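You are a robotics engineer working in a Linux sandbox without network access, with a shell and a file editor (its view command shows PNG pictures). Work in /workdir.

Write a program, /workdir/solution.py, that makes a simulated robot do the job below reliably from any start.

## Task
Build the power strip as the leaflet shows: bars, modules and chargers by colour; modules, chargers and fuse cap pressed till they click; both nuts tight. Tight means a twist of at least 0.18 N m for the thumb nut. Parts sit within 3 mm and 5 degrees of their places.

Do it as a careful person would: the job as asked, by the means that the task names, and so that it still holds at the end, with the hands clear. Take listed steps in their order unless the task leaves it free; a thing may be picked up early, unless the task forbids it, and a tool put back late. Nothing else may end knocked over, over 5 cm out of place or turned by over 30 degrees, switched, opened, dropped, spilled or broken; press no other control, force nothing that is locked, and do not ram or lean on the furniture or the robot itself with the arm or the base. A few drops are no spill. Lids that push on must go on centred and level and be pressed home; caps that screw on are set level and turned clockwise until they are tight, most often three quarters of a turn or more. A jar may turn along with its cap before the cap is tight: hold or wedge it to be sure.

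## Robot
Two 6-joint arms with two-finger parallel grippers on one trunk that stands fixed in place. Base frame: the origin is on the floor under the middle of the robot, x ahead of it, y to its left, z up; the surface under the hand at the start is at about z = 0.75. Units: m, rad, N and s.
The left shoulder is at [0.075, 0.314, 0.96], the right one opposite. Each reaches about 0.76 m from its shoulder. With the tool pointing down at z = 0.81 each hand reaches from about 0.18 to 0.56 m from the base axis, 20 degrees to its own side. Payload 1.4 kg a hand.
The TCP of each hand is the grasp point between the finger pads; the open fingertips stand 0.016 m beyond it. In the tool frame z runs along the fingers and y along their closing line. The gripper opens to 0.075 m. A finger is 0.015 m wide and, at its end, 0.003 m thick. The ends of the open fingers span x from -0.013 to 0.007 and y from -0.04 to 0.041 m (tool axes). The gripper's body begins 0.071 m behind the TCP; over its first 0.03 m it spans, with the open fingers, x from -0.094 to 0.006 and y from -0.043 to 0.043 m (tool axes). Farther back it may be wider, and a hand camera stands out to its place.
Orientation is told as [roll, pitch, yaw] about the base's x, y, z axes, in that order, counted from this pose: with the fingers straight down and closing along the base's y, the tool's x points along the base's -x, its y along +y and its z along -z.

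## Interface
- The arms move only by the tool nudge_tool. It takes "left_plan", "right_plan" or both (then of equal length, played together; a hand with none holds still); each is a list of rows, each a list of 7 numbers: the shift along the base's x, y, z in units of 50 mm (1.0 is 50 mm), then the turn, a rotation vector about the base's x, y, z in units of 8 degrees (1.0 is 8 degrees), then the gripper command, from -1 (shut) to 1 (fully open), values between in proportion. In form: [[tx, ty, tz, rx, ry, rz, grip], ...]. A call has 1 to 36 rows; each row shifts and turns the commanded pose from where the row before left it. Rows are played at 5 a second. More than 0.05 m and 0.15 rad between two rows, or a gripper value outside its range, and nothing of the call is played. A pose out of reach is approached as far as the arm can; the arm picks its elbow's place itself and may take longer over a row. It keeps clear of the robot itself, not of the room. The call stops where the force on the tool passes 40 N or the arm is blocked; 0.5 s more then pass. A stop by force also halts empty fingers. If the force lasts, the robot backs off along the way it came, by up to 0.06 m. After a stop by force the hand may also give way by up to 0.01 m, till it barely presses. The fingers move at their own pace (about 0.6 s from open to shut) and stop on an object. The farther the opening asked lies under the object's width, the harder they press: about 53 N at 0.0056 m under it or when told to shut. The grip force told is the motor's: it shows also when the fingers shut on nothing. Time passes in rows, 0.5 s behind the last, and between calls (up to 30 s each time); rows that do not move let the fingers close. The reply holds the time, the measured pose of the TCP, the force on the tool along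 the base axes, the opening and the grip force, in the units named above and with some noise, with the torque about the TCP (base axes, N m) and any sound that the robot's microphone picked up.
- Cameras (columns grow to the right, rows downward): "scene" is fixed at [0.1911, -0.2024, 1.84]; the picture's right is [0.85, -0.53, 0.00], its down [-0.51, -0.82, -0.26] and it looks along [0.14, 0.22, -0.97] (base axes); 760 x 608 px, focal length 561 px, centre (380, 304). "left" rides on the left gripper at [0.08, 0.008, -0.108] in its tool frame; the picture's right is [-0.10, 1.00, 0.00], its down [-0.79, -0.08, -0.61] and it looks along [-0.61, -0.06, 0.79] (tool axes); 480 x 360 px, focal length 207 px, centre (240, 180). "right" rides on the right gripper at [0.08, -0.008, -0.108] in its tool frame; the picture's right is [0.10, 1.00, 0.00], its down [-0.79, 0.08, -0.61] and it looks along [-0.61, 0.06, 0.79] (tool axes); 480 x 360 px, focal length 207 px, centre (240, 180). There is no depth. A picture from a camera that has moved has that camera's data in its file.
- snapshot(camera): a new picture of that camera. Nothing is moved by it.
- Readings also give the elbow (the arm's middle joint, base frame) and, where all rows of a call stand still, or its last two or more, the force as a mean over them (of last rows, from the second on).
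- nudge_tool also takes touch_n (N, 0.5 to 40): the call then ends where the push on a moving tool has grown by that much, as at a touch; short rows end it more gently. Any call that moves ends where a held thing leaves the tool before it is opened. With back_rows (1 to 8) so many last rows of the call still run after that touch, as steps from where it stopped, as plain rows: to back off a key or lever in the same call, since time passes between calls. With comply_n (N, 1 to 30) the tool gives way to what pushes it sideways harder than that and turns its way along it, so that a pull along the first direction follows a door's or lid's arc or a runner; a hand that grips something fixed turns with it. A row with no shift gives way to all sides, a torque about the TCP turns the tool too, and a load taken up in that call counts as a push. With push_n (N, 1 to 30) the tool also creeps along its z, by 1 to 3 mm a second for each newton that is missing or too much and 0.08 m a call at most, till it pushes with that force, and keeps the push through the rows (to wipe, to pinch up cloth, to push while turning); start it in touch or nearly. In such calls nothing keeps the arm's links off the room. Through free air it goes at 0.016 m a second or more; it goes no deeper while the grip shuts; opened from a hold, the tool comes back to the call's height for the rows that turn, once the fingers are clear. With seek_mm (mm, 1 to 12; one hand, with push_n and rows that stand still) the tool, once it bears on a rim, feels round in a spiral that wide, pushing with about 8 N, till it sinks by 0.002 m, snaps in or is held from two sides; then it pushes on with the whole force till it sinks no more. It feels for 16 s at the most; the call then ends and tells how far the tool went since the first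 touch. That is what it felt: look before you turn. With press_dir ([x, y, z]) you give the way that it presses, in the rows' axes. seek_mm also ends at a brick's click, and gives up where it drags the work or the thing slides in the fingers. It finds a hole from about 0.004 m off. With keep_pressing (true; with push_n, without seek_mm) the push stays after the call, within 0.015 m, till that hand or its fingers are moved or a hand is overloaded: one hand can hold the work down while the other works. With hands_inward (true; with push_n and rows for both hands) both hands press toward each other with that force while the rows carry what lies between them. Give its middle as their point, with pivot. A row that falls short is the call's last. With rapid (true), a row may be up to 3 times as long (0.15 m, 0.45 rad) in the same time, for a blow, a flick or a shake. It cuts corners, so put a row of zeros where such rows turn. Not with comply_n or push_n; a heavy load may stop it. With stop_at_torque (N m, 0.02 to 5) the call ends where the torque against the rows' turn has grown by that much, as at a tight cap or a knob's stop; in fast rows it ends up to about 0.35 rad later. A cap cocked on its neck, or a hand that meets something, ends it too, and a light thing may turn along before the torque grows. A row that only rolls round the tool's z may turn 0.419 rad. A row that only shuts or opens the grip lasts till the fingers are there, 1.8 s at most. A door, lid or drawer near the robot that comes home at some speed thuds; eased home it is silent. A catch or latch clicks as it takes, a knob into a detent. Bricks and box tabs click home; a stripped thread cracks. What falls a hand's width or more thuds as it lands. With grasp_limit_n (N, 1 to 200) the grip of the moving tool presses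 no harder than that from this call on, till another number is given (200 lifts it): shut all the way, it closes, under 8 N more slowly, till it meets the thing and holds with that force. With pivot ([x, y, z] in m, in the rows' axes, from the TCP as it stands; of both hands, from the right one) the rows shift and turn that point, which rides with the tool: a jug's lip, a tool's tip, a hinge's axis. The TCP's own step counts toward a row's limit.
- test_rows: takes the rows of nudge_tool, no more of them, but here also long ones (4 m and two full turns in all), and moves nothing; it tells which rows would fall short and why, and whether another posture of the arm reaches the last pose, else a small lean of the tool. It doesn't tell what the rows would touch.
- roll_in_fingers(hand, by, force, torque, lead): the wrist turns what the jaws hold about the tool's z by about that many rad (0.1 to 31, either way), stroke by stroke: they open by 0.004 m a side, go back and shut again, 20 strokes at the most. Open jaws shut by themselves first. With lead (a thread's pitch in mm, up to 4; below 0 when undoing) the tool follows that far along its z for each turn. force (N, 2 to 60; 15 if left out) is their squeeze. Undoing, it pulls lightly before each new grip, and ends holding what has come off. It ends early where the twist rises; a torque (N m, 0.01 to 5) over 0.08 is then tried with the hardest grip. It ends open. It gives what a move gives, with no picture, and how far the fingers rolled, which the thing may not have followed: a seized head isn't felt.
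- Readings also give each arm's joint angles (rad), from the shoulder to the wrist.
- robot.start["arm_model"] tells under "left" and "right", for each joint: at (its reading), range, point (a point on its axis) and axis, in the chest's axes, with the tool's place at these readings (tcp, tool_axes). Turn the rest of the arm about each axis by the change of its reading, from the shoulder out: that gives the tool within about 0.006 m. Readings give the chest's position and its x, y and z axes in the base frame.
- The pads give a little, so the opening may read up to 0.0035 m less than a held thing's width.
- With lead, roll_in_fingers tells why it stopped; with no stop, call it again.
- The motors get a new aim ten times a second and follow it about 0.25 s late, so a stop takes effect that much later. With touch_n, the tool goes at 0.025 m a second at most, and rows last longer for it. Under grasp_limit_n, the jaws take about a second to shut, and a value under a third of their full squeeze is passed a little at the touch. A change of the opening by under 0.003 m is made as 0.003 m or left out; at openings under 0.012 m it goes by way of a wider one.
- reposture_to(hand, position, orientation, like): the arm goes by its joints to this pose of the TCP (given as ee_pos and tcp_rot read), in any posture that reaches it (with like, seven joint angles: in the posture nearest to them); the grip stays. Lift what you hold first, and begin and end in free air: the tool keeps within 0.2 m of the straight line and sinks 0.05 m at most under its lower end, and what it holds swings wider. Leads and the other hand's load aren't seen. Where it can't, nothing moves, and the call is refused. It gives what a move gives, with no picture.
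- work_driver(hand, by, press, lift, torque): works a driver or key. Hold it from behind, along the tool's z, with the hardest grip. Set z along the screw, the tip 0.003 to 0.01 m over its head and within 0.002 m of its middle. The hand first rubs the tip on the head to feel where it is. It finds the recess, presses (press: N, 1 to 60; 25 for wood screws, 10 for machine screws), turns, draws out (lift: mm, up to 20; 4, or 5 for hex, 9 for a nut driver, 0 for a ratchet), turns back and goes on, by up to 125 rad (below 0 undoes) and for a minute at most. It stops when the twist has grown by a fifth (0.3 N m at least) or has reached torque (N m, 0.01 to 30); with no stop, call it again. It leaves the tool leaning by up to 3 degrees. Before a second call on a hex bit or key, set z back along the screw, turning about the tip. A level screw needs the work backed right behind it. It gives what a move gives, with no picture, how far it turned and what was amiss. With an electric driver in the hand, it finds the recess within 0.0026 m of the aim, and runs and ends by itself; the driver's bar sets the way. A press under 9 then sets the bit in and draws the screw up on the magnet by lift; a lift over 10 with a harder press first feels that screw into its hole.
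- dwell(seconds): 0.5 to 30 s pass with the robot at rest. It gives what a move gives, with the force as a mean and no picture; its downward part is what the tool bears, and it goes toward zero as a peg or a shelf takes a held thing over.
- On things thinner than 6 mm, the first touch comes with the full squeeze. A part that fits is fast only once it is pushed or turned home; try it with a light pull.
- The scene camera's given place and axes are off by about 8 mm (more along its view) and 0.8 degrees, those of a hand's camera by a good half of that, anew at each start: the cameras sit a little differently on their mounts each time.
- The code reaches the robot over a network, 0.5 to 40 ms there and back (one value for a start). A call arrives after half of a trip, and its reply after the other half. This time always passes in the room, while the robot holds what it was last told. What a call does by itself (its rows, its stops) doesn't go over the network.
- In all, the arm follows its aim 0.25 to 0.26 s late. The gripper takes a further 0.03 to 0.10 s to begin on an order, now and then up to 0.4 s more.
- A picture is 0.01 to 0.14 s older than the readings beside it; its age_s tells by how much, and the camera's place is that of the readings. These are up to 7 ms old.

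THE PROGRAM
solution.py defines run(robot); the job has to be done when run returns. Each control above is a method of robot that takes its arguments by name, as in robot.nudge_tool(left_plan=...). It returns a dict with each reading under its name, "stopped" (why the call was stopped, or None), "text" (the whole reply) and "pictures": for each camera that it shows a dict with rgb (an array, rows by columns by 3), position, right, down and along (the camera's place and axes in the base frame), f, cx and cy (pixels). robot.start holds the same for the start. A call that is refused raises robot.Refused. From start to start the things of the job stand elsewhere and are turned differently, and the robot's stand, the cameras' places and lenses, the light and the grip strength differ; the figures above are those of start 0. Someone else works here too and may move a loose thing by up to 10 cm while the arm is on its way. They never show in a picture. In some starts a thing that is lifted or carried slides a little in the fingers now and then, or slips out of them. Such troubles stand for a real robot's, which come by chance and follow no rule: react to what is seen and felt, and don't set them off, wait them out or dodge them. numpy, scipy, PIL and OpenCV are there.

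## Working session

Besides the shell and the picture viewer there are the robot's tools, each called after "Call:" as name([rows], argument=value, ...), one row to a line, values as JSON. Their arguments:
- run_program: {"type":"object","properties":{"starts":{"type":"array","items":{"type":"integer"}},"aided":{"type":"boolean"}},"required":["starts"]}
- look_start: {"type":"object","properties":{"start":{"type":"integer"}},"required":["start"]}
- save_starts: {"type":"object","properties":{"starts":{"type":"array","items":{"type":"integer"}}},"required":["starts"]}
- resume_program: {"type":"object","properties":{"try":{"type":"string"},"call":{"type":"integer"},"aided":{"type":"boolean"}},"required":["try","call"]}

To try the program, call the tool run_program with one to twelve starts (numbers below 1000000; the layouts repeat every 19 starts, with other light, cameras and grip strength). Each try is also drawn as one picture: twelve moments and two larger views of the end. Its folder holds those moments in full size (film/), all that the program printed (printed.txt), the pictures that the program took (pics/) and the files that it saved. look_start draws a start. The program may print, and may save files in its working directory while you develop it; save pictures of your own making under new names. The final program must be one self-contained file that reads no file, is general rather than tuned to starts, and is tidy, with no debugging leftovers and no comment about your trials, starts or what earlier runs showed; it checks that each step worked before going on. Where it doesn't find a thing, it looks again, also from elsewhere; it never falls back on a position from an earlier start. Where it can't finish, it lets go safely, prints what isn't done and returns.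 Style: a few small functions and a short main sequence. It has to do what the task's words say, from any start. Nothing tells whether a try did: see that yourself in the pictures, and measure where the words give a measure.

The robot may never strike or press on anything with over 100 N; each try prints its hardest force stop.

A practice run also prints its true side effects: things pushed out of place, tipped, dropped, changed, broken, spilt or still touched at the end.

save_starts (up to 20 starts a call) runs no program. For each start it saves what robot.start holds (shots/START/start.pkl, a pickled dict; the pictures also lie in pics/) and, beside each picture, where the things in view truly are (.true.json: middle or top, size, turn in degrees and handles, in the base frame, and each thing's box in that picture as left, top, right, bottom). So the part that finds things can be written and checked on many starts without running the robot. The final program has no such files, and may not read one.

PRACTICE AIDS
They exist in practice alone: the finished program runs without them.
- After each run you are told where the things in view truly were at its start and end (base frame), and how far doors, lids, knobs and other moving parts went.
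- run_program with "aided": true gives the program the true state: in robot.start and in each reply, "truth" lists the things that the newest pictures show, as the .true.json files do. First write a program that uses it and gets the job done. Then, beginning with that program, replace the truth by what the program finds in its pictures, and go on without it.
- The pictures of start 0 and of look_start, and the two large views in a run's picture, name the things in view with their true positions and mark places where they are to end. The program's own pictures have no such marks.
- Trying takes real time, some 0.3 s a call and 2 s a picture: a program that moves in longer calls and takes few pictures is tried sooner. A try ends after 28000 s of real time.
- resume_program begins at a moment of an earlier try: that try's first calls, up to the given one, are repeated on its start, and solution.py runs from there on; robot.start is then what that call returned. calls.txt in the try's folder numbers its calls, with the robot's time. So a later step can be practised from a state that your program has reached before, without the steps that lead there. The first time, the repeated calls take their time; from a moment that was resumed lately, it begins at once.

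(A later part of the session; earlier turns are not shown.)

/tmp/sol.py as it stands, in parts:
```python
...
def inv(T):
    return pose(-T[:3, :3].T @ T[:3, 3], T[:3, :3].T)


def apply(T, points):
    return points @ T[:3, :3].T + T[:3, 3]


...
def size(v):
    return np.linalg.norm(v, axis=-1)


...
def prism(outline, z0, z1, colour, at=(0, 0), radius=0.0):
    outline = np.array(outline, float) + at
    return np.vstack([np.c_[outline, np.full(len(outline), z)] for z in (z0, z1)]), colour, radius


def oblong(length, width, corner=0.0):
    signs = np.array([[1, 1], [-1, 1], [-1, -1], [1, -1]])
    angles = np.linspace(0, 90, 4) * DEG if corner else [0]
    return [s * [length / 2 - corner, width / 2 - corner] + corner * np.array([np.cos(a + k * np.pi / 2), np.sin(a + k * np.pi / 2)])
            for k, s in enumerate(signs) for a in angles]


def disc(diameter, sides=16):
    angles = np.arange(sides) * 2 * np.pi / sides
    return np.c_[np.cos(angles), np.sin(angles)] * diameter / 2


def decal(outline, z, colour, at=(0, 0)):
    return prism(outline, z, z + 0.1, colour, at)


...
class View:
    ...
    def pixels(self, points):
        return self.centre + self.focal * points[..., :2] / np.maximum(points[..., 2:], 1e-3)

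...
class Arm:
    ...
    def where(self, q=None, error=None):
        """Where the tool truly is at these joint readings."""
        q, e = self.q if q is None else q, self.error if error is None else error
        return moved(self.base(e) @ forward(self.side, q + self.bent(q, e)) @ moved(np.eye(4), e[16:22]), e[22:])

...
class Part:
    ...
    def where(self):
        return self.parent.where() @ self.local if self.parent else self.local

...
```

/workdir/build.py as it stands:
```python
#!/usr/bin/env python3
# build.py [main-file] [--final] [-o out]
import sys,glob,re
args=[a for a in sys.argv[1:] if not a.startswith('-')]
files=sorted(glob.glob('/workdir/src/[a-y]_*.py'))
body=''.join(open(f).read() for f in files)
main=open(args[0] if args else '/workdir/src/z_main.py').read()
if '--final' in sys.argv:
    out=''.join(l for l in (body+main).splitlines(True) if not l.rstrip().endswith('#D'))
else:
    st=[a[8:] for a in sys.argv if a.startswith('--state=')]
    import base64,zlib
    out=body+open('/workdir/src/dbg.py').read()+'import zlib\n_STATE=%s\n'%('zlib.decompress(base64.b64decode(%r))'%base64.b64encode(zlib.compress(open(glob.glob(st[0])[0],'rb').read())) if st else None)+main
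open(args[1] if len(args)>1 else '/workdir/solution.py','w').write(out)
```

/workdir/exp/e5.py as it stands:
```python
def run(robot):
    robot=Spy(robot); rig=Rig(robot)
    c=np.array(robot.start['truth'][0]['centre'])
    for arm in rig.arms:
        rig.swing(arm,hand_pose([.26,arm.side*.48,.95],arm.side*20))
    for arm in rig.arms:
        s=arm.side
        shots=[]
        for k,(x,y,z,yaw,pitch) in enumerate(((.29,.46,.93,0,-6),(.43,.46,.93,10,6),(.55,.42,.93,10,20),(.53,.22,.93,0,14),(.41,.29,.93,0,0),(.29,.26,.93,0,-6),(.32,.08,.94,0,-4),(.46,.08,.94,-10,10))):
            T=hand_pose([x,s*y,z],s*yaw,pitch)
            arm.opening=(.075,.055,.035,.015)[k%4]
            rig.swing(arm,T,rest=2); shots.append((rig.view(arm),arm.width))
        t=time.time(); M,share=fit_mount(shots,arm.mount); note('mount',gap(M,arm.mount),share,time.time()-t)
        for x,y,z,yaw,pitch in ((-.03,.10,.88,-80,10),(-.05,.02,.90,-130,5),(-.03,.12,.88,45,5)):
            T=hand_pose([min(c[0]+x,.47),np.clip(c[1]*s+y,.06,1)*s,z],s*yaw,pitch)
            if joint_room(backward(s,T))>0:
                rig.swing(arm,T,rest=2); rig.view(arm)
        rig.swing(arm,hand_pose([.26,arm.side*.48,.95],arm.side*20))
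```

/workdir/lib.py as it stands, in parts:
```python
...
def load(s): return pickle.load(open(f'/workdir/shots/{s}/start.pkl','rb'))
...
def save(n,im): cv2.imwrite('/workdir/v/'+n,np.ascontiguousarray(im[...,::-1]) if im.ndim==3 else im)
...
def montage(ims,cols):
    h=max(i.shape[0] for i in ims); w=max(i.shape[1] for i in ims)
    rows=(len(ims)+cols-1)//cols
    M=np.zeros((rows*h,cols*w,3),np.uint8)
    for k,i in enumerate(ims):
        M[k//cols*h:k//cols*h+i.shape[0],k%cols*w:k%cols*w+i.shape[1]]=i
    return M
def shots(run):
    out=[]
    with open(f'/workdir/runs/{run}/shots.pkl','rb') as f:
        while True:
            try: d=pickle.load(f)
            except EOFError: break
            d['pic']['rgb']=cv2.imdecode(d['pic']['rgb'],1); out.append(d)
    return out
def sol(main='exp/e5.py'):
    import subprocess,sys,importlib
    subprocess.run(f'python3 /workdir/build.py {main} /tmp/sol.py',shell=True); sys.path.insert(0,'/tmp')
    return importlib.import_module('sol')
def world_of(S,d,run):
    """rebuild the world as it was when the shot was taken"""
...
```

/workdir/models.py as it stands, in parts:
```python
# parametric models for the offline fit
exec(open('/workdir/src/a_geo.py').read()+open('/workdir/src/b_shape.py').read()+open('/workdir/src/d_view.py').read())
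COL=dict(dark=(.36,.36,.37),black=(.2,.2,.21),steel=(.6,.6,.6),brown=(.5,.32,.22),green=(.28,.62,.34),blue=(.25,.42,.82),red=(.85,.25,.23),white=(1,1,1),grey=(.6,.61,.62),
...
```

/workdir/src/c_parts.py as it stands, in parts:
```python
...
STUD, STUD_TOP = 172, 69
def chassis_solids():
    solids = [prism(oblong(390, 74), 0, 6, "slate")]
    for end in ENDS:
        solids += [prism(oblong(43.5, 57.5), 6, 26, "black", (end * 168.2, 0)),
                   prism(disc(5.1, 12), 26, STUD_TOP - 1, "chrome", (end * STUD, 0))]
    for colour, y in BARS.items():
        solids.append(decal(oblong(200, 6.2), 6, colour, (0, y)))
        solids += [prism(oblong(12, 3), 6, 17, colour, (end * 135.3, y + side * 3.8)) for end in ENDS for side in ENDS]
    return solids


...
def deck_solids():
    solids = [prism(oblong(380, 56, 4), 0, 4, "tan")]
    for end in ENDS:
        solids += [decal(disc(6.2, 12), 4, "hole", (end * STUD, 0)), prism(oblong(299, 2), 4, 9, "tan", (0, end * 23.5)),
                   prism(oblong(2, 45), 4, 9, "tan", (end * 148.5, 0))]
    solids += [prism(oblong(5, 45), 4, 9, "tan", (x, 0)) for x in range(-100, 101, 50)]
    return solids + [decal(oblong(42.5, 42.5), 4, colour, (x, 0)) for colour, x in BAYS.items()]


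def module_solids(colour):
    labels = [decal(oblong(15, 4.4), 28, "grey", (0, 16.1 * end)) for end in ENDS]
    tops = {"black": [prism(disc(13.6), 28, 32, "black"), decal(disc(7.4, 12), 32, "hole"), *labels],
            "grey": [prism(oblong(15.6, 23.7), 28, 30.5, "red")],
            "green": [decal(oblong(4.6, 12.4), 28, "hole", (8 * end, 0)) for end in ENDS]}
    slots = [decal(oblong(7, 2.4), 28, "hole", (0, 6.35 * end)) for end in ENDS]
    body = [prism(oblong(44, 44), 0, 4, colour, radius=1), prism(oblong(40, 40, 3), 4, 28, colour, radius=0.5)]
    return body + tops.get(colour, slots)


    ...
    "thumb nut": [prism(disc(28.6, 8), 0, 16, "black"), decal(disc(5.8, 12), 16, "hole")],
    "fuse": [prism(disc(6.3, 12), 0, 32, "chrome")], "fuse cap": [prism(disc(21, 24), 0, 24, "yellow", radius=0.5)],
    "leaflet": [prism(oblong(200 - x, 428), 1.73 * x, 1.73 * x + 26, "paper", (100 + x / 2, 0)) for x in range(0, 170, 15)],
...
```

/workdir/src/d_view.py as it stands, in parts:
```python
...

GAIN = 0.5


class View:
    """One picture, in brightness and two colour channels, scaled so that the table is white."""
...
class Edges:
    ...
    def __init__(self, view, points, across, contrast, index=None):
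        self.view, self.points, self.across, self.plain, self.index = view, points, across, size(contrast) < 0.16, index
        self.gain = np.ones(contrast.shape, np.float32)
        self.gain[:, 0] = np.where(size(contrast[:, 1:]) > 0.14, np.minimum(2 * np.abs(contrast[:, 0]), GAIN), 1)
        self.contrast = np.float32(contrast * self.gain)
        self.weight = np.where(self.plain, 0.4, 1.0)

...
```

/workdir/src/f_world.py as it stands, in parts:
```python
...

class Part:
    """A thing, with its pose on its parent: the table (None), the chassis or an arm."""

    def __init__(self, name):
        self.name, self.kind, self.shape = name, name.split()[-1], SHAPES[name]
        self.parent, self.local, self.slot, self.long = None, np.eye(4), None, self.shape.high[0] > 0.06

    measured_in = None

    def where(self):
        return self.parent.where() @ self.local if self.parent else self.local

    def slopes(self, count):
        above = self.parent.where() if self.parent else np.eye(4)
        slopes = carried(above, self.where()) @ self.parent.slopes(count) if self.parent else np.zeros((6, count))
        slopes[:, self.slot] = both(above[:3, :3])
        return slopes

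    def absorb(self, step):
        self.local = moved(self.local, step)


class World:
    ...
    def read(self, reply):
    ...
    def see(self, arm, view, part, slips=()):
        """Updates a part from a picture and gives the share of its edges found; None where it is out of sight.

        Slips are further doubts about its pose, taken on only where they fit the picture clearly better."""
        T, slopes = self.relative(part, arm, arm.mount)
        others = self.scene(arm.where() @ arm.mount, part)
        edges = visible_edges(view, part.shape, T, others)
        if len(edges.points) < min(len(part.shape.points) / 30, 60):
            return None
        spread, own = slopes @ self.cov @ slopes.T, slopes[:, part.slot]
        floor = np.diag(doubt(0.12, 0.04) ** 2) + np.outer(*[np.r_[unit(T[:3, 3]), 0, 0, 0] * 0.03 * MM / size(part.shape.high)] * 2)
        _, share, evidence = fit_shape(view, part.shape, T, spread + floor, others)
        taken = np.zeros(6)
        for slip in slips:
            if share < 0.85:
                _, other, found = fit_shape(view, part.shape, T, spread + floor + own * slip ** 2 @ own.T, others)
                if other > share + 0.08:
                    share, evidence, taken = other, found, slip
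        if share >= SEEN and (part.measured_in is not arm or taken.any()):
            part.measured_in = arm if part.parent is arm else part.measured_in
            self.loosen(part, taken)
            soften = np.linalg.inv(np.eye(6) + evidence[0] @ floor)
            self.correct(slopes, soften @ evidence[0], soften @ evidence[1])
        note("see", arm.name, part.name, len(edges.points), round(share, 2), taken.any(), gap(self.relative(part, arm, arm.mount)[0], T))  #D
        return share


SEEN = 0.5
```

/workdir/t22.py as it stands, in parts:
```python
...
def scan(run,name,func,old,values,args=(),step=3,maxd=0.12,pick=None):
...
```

View /workdir/v/a.png

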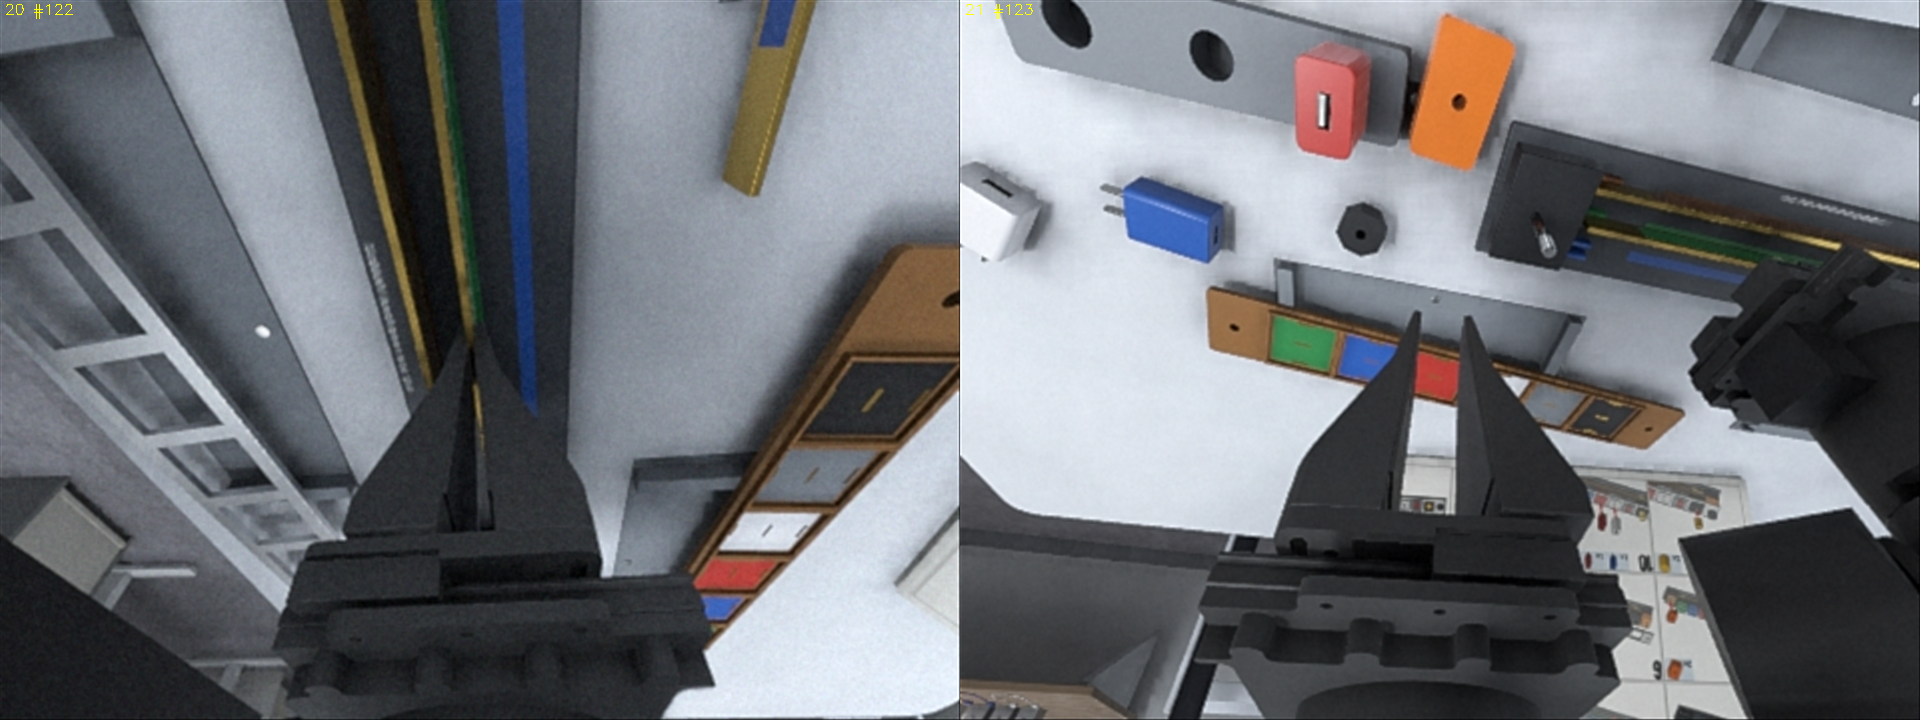

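```bash
cd /workdir && export OMP_NUM_THREADS=1 OPENBLAS_NUM_THREADS=1 && grep -E "^#" runs/017_start21/log.txt | grep -v shot | awk '{for(i=1;i<=NF;i++) if($i=="w") print $(i+1)}' | sort -n | uniq -c | head -12 | tr '\n' ';'; cat > /tmp/f.py <<'E'
import sys; sys.path.insert(0,'/workdir')
from lib import *
S=sol(); S.note=lambda *a:None
sh=shots('017_start21'); c=[]
for i,d in enumerate(sh):
    w,arm,v=world_of(S,d,'017_start21'); L=S.apply(S.inv(arm.where()@arm.mount),np.array([.398,.309,.769])); u=v.pixels(L)
    if L[2]>0 and 40<u[0]<440 and 40<u[1]<250: c.append((S.size(L),i,u))
c.sort(key=lambda x:x[0]); ims=[]; used=[]
for dist,i,u in c:
    if any(abs(i-j)<4 for j in used): continue
    used.append(i); x,y=u.astype(int); ims.append(cv2.resize(sh[i]['pic']['rgb'][y-40:y+40,x-40:x+40],None,fx=4,fy=4,interpolation=cv2.INTER_CUBIC))
    if len(ims)==4: break
p=load(0)['pictures']['scene']['rgb']
M=cv2.getPerspectiveTransform(np.float32([[478,3],[655,172],[548,280],[397,140]]),np.float32([[0,0],[1280,0],[1280,800],[0,800]]))
save('a.png',np.vstack([montage(ims,4),cv2.warpPerspective(p,M,(1280,800),flags=cv2.INTER_CUBIC)]))
E
python3 /tmp/f.py
```

```text
     27 2.1;      2 2.2;      6 12.0;      3 15.0;      8 17.1;     16 28.1;     14 39.2;     16 39.3;     39 39.5;     38 42.4;      1 42.6;      7 42.8;
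```

View /workdir/v/a.png

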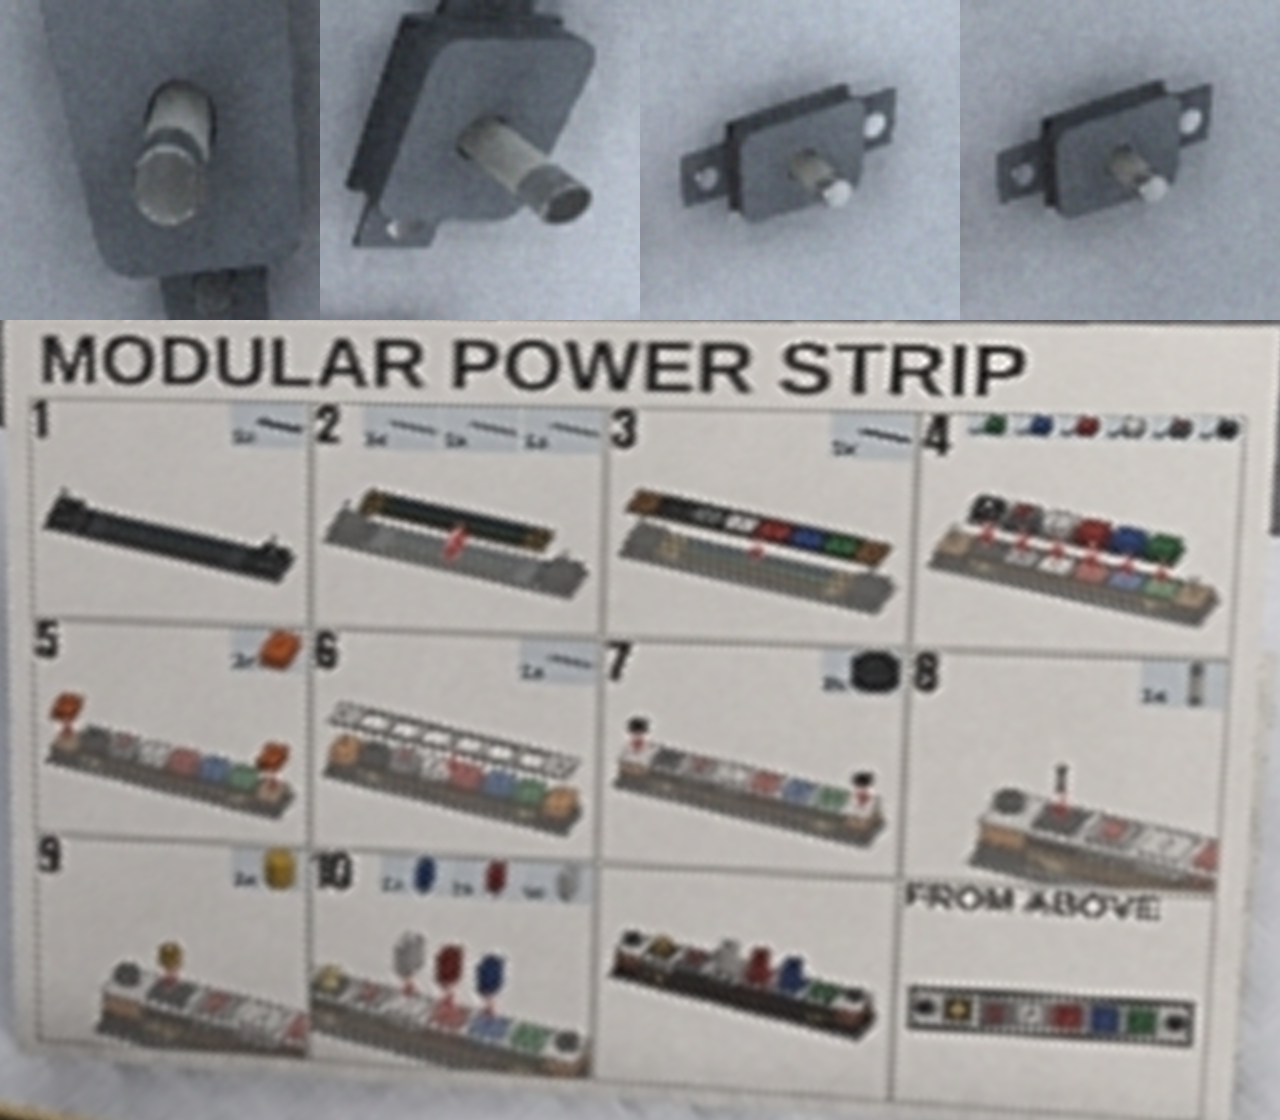

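```bash
cd /workdir && export OMP_NUM_THREADS=1 OPENBLAS_NUM_THREADS=1 && grep -E "^way|WIDTH|in hand" runs/017_start21/log.txt; grep -A3 WIDTH runs/017_start21/log.txt | cut -c1-150; N=$(grep -A3 WIDTH runs/017_start21/log.txt | grep shot | awk '{print $3}' | head -1); sed -n '/===== blue module/,/in hand/p;/===== green module/,/in hand/p' runs/017_start21/log.txt | grep -v "^see" | cut -c1-140
```

```text
way green bar 3.7605 [(0, 280, 3)] 4 3
in hand [ 0.2  0.1 -0.1  0.1  0.1  0.2]
way blue bar 3.7842 [(0, 297, 3)] 4 2
in hand [ 0.5 -0.1  0.4  0.3  0.2  0.4]
way deck 3.368 [(1, 87, 1)] 1 2
in hand [ 0.3  0.   0.2 -0.4 -0.2  0.2]
way black module 3.1259 [(0, 97, 2)] 2 2
in hand [ 0.3 -0.1 -1.1  0.   0.3  0.2]
way grey module 3.1863 [(0, 26, 2)] 2 2
in hand [ 0.4  0.1 -1.5 -0.5  0.6 -0. ]
way white module 3.3911 [(0, 8, 1)] 2 2
in hand [ 0.5 -0.1  0.9  0.  -0.5  0.3]
way red module 3.4163 [(0, 10, 1)] 2 2
in hand [ 0.5 -0.3  0.1  0.3 -0.2 -0.1]
way blue module 4.4145 [(0, 30, 2)] 2 2
in hand [-0.3 -0.2 -1.9 -0.1  0.4  0.2]
way green module 5.0586 [(0, 14, 1)] 2 2
in hand [ 0.1  0.  -1.8 -0.3  0.9  0.1]
===== blue module
way blue module 4.4145 [(0, 30, 2)] 2 2
route left 27 0.0 0.0241
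#402 496.5 l 29  at [252.2 178.8 822.2] lag [-1.1 -0.2 -0.1] F [ 1.3 -0.9 -0.1] w 65.5
#403 shot 129 left
#404 497.8 l 3  at [250.3 183.2 799.5] lag [-1.8 -0.8 -0.7] F [-0.8 -1.   0.9] w 65.5
  miss [-0.1  1.  -1.   0.  -0.1 -0.2]
#405 498.7 l 2  at [252.8 181.7 801.4] lag [-1.7 -1.7  1.5] F [ 0.5 -0.3  0.7] w 65.5
  miss [ 2.4 -0.5  0.9  0.  -0.1  0.2]
#406 499.6 l 2  at [251.6 182.  801.1] lag [-2.6 -0.6  0.1] F [ 1.1  0.3 -0.9] w 65.5
  miss [ 1.2 -0.1  0.7  0.1  0.   0. ]
#407 500.6 l 2  at [248.9 181.6 799.5] lag [-1.  -0.2  1. ] F [ 0.3 -0.4  0. ] w 65.5
  miss [-1.5 -0.5 -0.9  0.2  0.2 -0.3]
#408 shot 130 left
#409 501.7 l 2  at [250.5 181.4 801.3] lag [-0.3  0.5  0.6] F [-0.8  0.4 -0.3] w 65.5
  miss [ 0.2 -0.8  0.7 -0.1  0.  -0.2]
#410 502.6 l 2  at [250.5 181.8 800.1] lag [-2.2  1.9 -0.5] F [ 0.2 -0.1  0.8] w 65.5
  miss [ 0.2 -0.4 -0.4 -0.1 -0.1 -0. ]
#411 503.8 l 2 {'grasp_limit_n': 200} at [249.9 182.  799.9] lag [-1.4  1.9 -0.3] F [-0.5  0.3  0.3] w 54.5
#412 505.1 l 4  at [249.7 182.3 774.7] lag [-2.4  1.3 -0.5] F [-0.1 -0.8  1. ] w 54.5
  miss [-0.6  0.1 -0.9  0.2  0.3 -0. ]
#413 shot 131 left
  TRUE blue module est [248.9 179.9 763.1] 58.9 true {'centre': [0.248, 0.178, 0.764], 'size': [0.044, 0.044, 0.028], 'yaw': 59.0, 'tilt': 0
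#414 506.5 l 2 {'grasp_limit_n': 200} at [249.3 182.5 774.1] lag [-1.9  0.8 -0. ] F [ 0.1 -0.4  1.6] w 43.0
#415 508.4 l 7  at [250.1 183.1 805.5] lag [ 0.2 -1.3  1.8] F [ 0.3  0.2 -0.9] w 43.0
#416 shot 132 left
  TRUE blue module est [248.6 181.1 794.8] 58.4 true {'centre': [0.247, 0.18, 0.795], 'size': [0.044, 0.044, 0.028], 'yaw': 59.0, 'tilt': 0,
in hand [-0.3 -0.2 -1.9 -0.1  0.4  0.2]
===== green module
way green module 5.0586 [(0, 14, 1)] 2 2
route left 21 0.0 0.0269
#438 544.3 l 23  at [415.9 463.7 822.9] lag [-0.8  2.1  1. ] F [ 1.1  0.6 -0.1] w 64.8
#439 shot 140 left
#440 545.6 l 3  at [414.4 466.7 801.8] lag [-1.8  0.5 -3.2] F [-0.3 -0.6  0.5] w 64.8
  miss [-1.2 -0.2  0.6  0.  -0.3 -0. ]
#441 546.5 l 2  at [415.5 466.5 801.1] lag [ 0.1  1.4 -0.6] F [-0.6 -0.7  0.2] w 64.8
  miss [-0.1 -0.5 -0.2 -0.2  0.   0.2]
#442 shot 141 left
#443 547.8 l 2 {'grasp_limit_n': 200} at [415.7 466.8 800.7] lag [ 0.3  1.  -0.6] F [-0.1 -0.1 -0.2] w 53.8
#444 549.1 l 4  at [415.5 467.3 775.3] lag [-2.1 -0.6 -1.9] F [1.4 0.  0.4] w 53.8
  miss [-0.   0.4 -0.6  0.1 -0.3  0.1]
#445 shot 142 left
  TRUE green module est [416.6 470.6 764. ] 72.6 true {'centre': [0.414, 0.467, 0.764], 'size': [0.044, 0.044, 0.028], 'yaw': 73.0, 'tilt': 
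#446 550.8 l 2 {'grasp_limit_n': 200} at [415.6 467.2 774.6] lag [-1.7 -0.8 -1.6] F [-0.7 -0.4  0.6] w 42.6
#447 552.8 l 7  at [416.  467.3 802.8] lag [1.3 0.6 6.1] F [-0.1  0.2 -1.2] w 42.4
#448 shot 143 left
  TRUE green module est [417.  470.6 792.3] 73.0 true {'centre': [0.415, 0.467, 0.792], 'size': [0.044, 0.044, 0.028], 'yaw': 73.0, 'tilt': 
in hand [ 0.1  0.  -1.8 -0.3  0.9  0.1]
```

```bash
cd /workdir && export OMP_NUM_THREADS=1 OPENBLAS_NUM_THREADS=1 && python3 sh.py 017 129 132 140 143 121 145 -n -s 3 -c 150,80,330,230 -k 3
```

```text
(no output)
```

View /workdir/v/a.png

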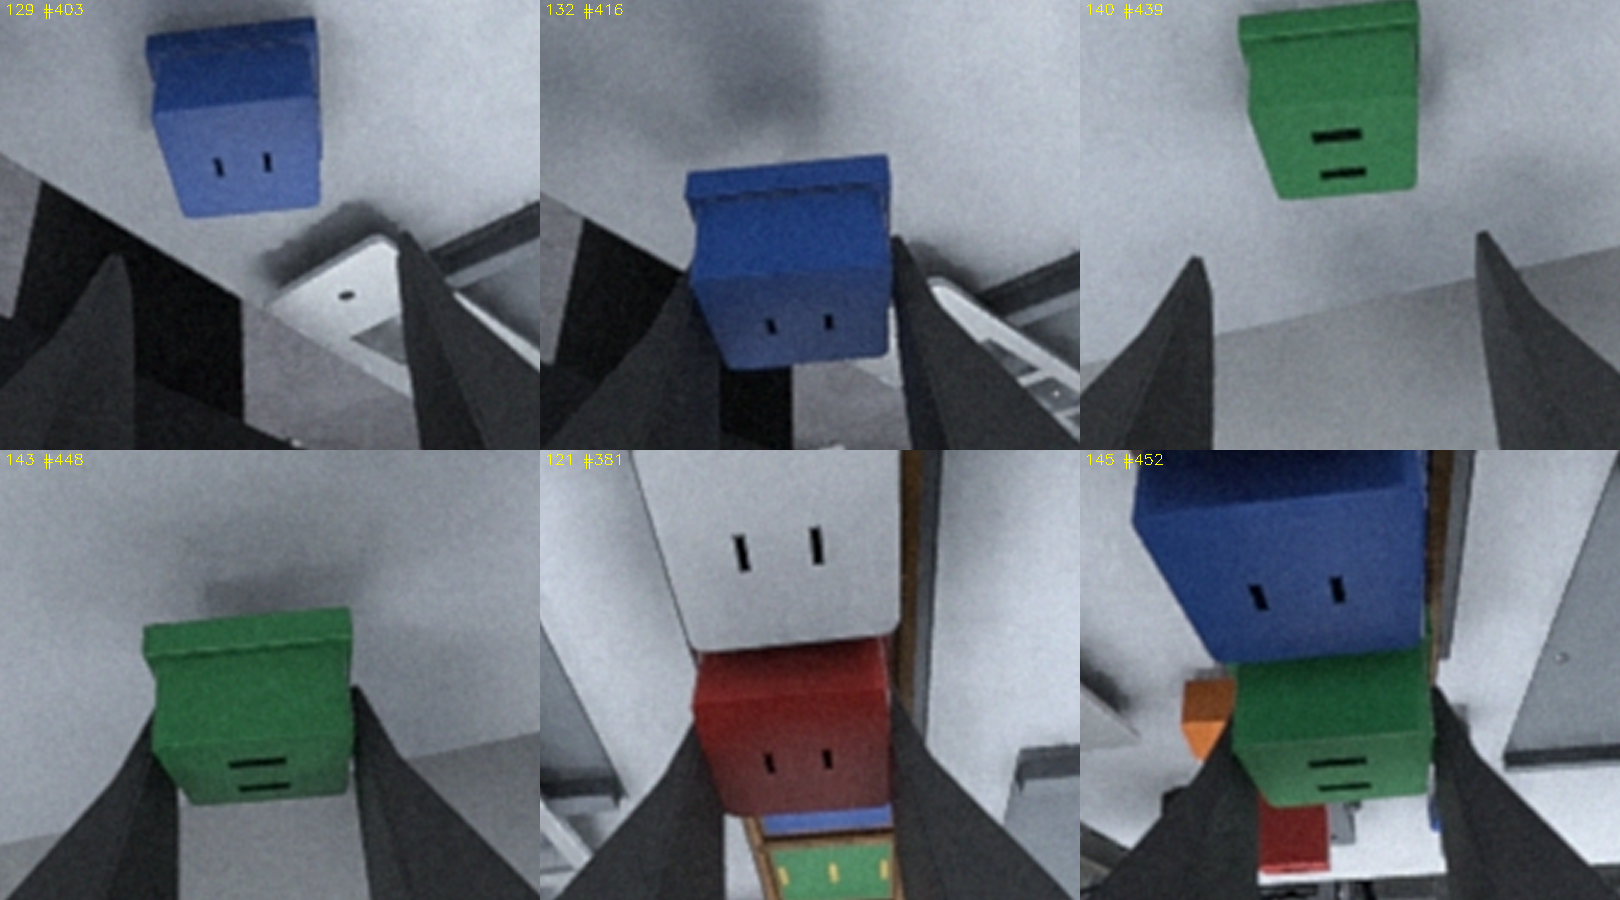

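```bash
cd /workdir && export OMP_NUM_THREADS=1 OPENBLAS_NUM_THREADS=1 && cat > t23.py <<'E'
from t22 import *
R='017_start21'
for c in ('red','blue'):
  scan(R,c+' module','module_solids',['0, 4, colour, radius=1','40, 3), 4, 28'],[('0, %g, colour, radius=%g'%(z,r),'40, %g), %g, 28'%(k,z)) for z,r,k in [(4,1,3),(7,.5,3),(8,.5,3),(9,.5,3),(10,.5,3),(8,0,3),(8,.5,2)]],args=(c,),pick=lambda i,p,a:p.parent is None or p.parent is a,maxd=.08)
E
python3 t23.py
```

```text
red module ('0, 4, colour, radius=1', '40, 3), 4, 28') 20 0.5534
red module ('0, 7, colour, radius=0.5', '40, 3), 7, 28') 20 0.5622
red module ('0, 8, colour, radius=0.5', '40, 3), 8, 28') 20 0.5773
red module ('0, 9, colour, radius=0.5', '40, 3), 9, 28') 20 0.55
red module ('0, 10, colour, radius=0.5', '40, 3), 10, 28') 20 0.5254
red module ('0, 8, colour, radius=0', '40, 3), 8, 28') 20 0.5684
red module ('0, 8, colour, radius=0.5', '40, 2), 8, 28') 20 0.55
blue module ('0, 4, colour, radius=1', '40, 3), 4, 28') 14 0.5836
blue module ('0, 7, colour, radius=0.5', '40, 3), 7, 28') 14 0.59
blue module ('0, 8, colour, radius=0.5', '40, 3), 8, 28') 14 0.5932
blue module ('0, 9, colour, radius=0.5', '40, 3), 9, 28') 14 0.5686
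blue module ('0, 10, colour, radius=0.5', '40, 3), 10, 28') 14 0.5647
blue module ('0, 8, colour, radius=0', '40, 3), 8, 28') 14 0.5812
blue module ('0, 8, colour, radius=0.5', '40, 2), 8, 28') 14 0.5727
```

```bash
cd /workdir && export OMP_NUM_THREADS=1 OPENBLAS_NUM_THREADS=1 && cp -r src /tmp/src_017 && python3 - <<'E'
import re
def sub(f,a,b,n=1):
    s=open(f).read(); assert a in s,(f,a); open(f,'w').write(s.replace(a,b) if n==0 else s.replace(a,b,n))
P='src/c_parts.py'
sub(P,'oblong(390, 74), 0, 6,','oblong(390, 74), 2, 8,')
sub(P,'57.5), 6, 26,','57.5), 8, 28,')
sub(P,'12), 26, STUD_TOP - 1,','12), 28, STUD_TOP,')
sub(P,'oblong(200, 6.2), 6,','oblong(200, 6.2), 8,')
sub(P,'oblong(12, 3), 6, 17,','oblong(12, 3), 8, 19,')
sub(P,'oblong(380, 56, 4), 0, 4,','oblong(380, 56, 4), 0, 5,')
sub(P,'decal(disc(6.2, 12), 4, "hole", (end * STUD, 0)), prism(oblong(299, 2), 4, 9','decal(disc(6.2, 12), 5, "hole", (end * STUD, 0)), prism(oblong(299, 2), 5, 9')
sub(P,'oblong(2, 45), 4, 9','oblong(2, 45), 5, 9')
sub(P,'oblong(5, 45), 4, 9','oblong(5, 45), 5, 9')
sub(P,'oblong(42.5, 42.5), 4,','oblong(42.5, 42.5), 5,')
sub(P,'0, 4, colour, radius=1), prism(oblong(40, 40, 3), 4, 28','0, 8, colour, radius=0.5), prism(oblong(40, 40, 3), 8, 28')
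sub(P,'''    "fuse": [prism(disc(6.3, 12), 0, 32, "chrome")], "fuse cap"''','''    "fuse": [prism(disc(6, 12), 6, 26, "paper"), prism(disc(6.3, 12), 0, 6, "chrome"), prism(disc(6.3, 12), 26, 32, "chrome")],
    "fuse cap"''')
W='src/f_world.py'
sub(W,'''        self.parent, self.local, self.slot, self.long = None, np.eye(4), None, self.shape.high[0] > 0.06

    measured_in = None
''','''        self.parent, self.local, self.slot, self.measured_in = None, np.eye(4), None, None
        self.long = self.shape.high[0] > 0.06
''')
sub(W,'''        return share


SEEN = 0.5
''','''        return share
''')
sub(W,'''class Part:
''','''SEEN = 0.5


class Part:
''')
V='src/d_view.py'
sub(V,'''GAIN = 0.5


''','')
sub(V,', GAIN), 1)',', 0.5), 1)')
E
cat t18.py t12.py | head -70; ls /tmp/w_*
```

```text
from t11 import *
import glob
S.note=lambda *a:print(*a)
for f in sorted(glob.glob('/tmp/w_*.pkl'))[:4]:
    w,views,tr=pickle.load(open(f,'rb')); ch=w.parts[0]; print(f)
    for part in w.parts:
        Se=seats(part.name)
        if not Se: continue
        t=time.time(); G=Grasps(part)
        cost,way=cheapest_way(w,part,G,[ch.where()@s for s in Se],[])
        if way:
            h=part.where()@G.poses[way[1]]
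            print('   ',round(time.time()-t,2),len(G.poses),way[0].joints_for(h)/DEG, h[:3,2].round(2)*10)
        else: print('none',part.name)
from t11 import *
LOG=[]
S.note=lambda *a:LOG.append(a)
nm=S._nm
def calib(run,verbose=True):
    w,views,tr=replay(run); t0=time.time(); views=views[:22] if run>"009" else views
    class rig: world=w; chassis=w.add('chassis')
    for arm in w.arms:
        mine=[v for v in views if v.arm is arm]
        if len(mine)>11: mine=mine[3:]
        find_chassis(rig,arm,mine[:8]); agreement(w,mine[8:],rig.chassis,3)
    ch=rig.chassis
    if verbose: print(run,'err',(ch.where()[:2,3]-tr[0]['centre'][:2])*1e3,round(turn_vector(ch.where()[:3,:3])[2]/DEG,1),tr[0]['yaw'],round(time.time()-t0,1))
    return rig,w,views,tr
def full(run,verbose=False):
    rig,w,views,tr=calib(run); t0=time.time(); info={}; top=beside(w.parts[0])
    for p in [w.add(n) for n in KIT]*2:
        if p in w.parts: continue
        LOG.clear(); t=time.time(); identify(rig,views,p)
        g=[round(float(a[3]),2) for a in LOG if a[0]=='guess'] or [1]
        info[p]=([a[2][:4] for a in LOG if a[0]=='discover'],g,round(time.time()-t,1))
        if p not in w.parts: print('  MISSING',p.name,info[p][0],max(g))
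    off=w.parts[0].where()[:2,3]-tr[0]['centre'][:2]; print('  off',off*1e3,round(time.time()-t0))
    for p in w.parts[1:]:
        c=apply(p.where(),(p.shape.low+p.shape.high)/2)-[*off,0]
        m=sorted([t for t in tr if nm(t['name'])==p.name],key=lambda t:size(c-t['centre']))
        yaw=np.arctan2(p.where()[1,0],p.where()[0,0])/DEG
        e=(c-m[0]['centre'])*1e3 if m else None; ey=(yaw-m[0]['yaw']+90)%180-90 if m and p.kind not in('nut','cap','charger') else 0
        if verbose or (m and (len(m)>1 or p.kind!='nut') and (size(e)>7 or abs(ey)>4)) or max(info[p][1])<.66: print('  ',p.name,c*1e3,e,round(ey),info[p][0],max(info[p][1]),np.argmax(info[p][1]))
    a=np.ascontiguousarray(np.uint8(np.clip(overview(w,views,TABLE+.005)[::-1,::-1,[0,0,0]]/.6+BLANK,0,1)*220)); a[~top[::-1,::-1],1]//=2
    for p in w.parts:
        c=apply(p.where(),p.shape.corners); cv2.polylines(a,[cv2.convexHull(np.int32(np.c_[599.5-(c[:,1]+.73)/CELL,359.5-(c[:,0]-.08)/CELL]))],True,(255,0,0))
    save(f'det_{run}.png',a)
    pickle.dump((w,views,tr),open(f'/tmp/w_{run}.pkl','wb')) if [v.slopes.clear() for v in views] else 0
    return w,views,tr
if __name__=='__main__':
    import glob
    import io,contextlib
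    from multiprocessing import Pool
    def one(run):
        with contextlib.redirect_stdout(io.StringIO()) as f: full(run,len(sys.argv)==2)
        return f.getvalue()
    for o in Pool(2).imap(one,sys.argv[1:] or sorted(r[5:] for r in glob.glob('runs/00[89]_*'))): print(o,end='',flush=True)
/tmp/w_007_start19.pkl
/tmp/w_007_start20.pkl
/tmp/w_007_start22.pkl
/tmp/w_007_start26.pkl
/tmp/w_008_start24.pkl
/tmp/w_008_start25.pkl
/tmp/w_008_start27.pkl
/tmp/w_008_start28.pkl
/tmp/w_008_start29.pkl
/tmp/w_008_start30.pkl
/tmp/w_008_start33.pkl
/tmp/w_008_start36.pkl
/tmp/w_008_start37.pkl
/tmp/w_009_start21.pkl
```

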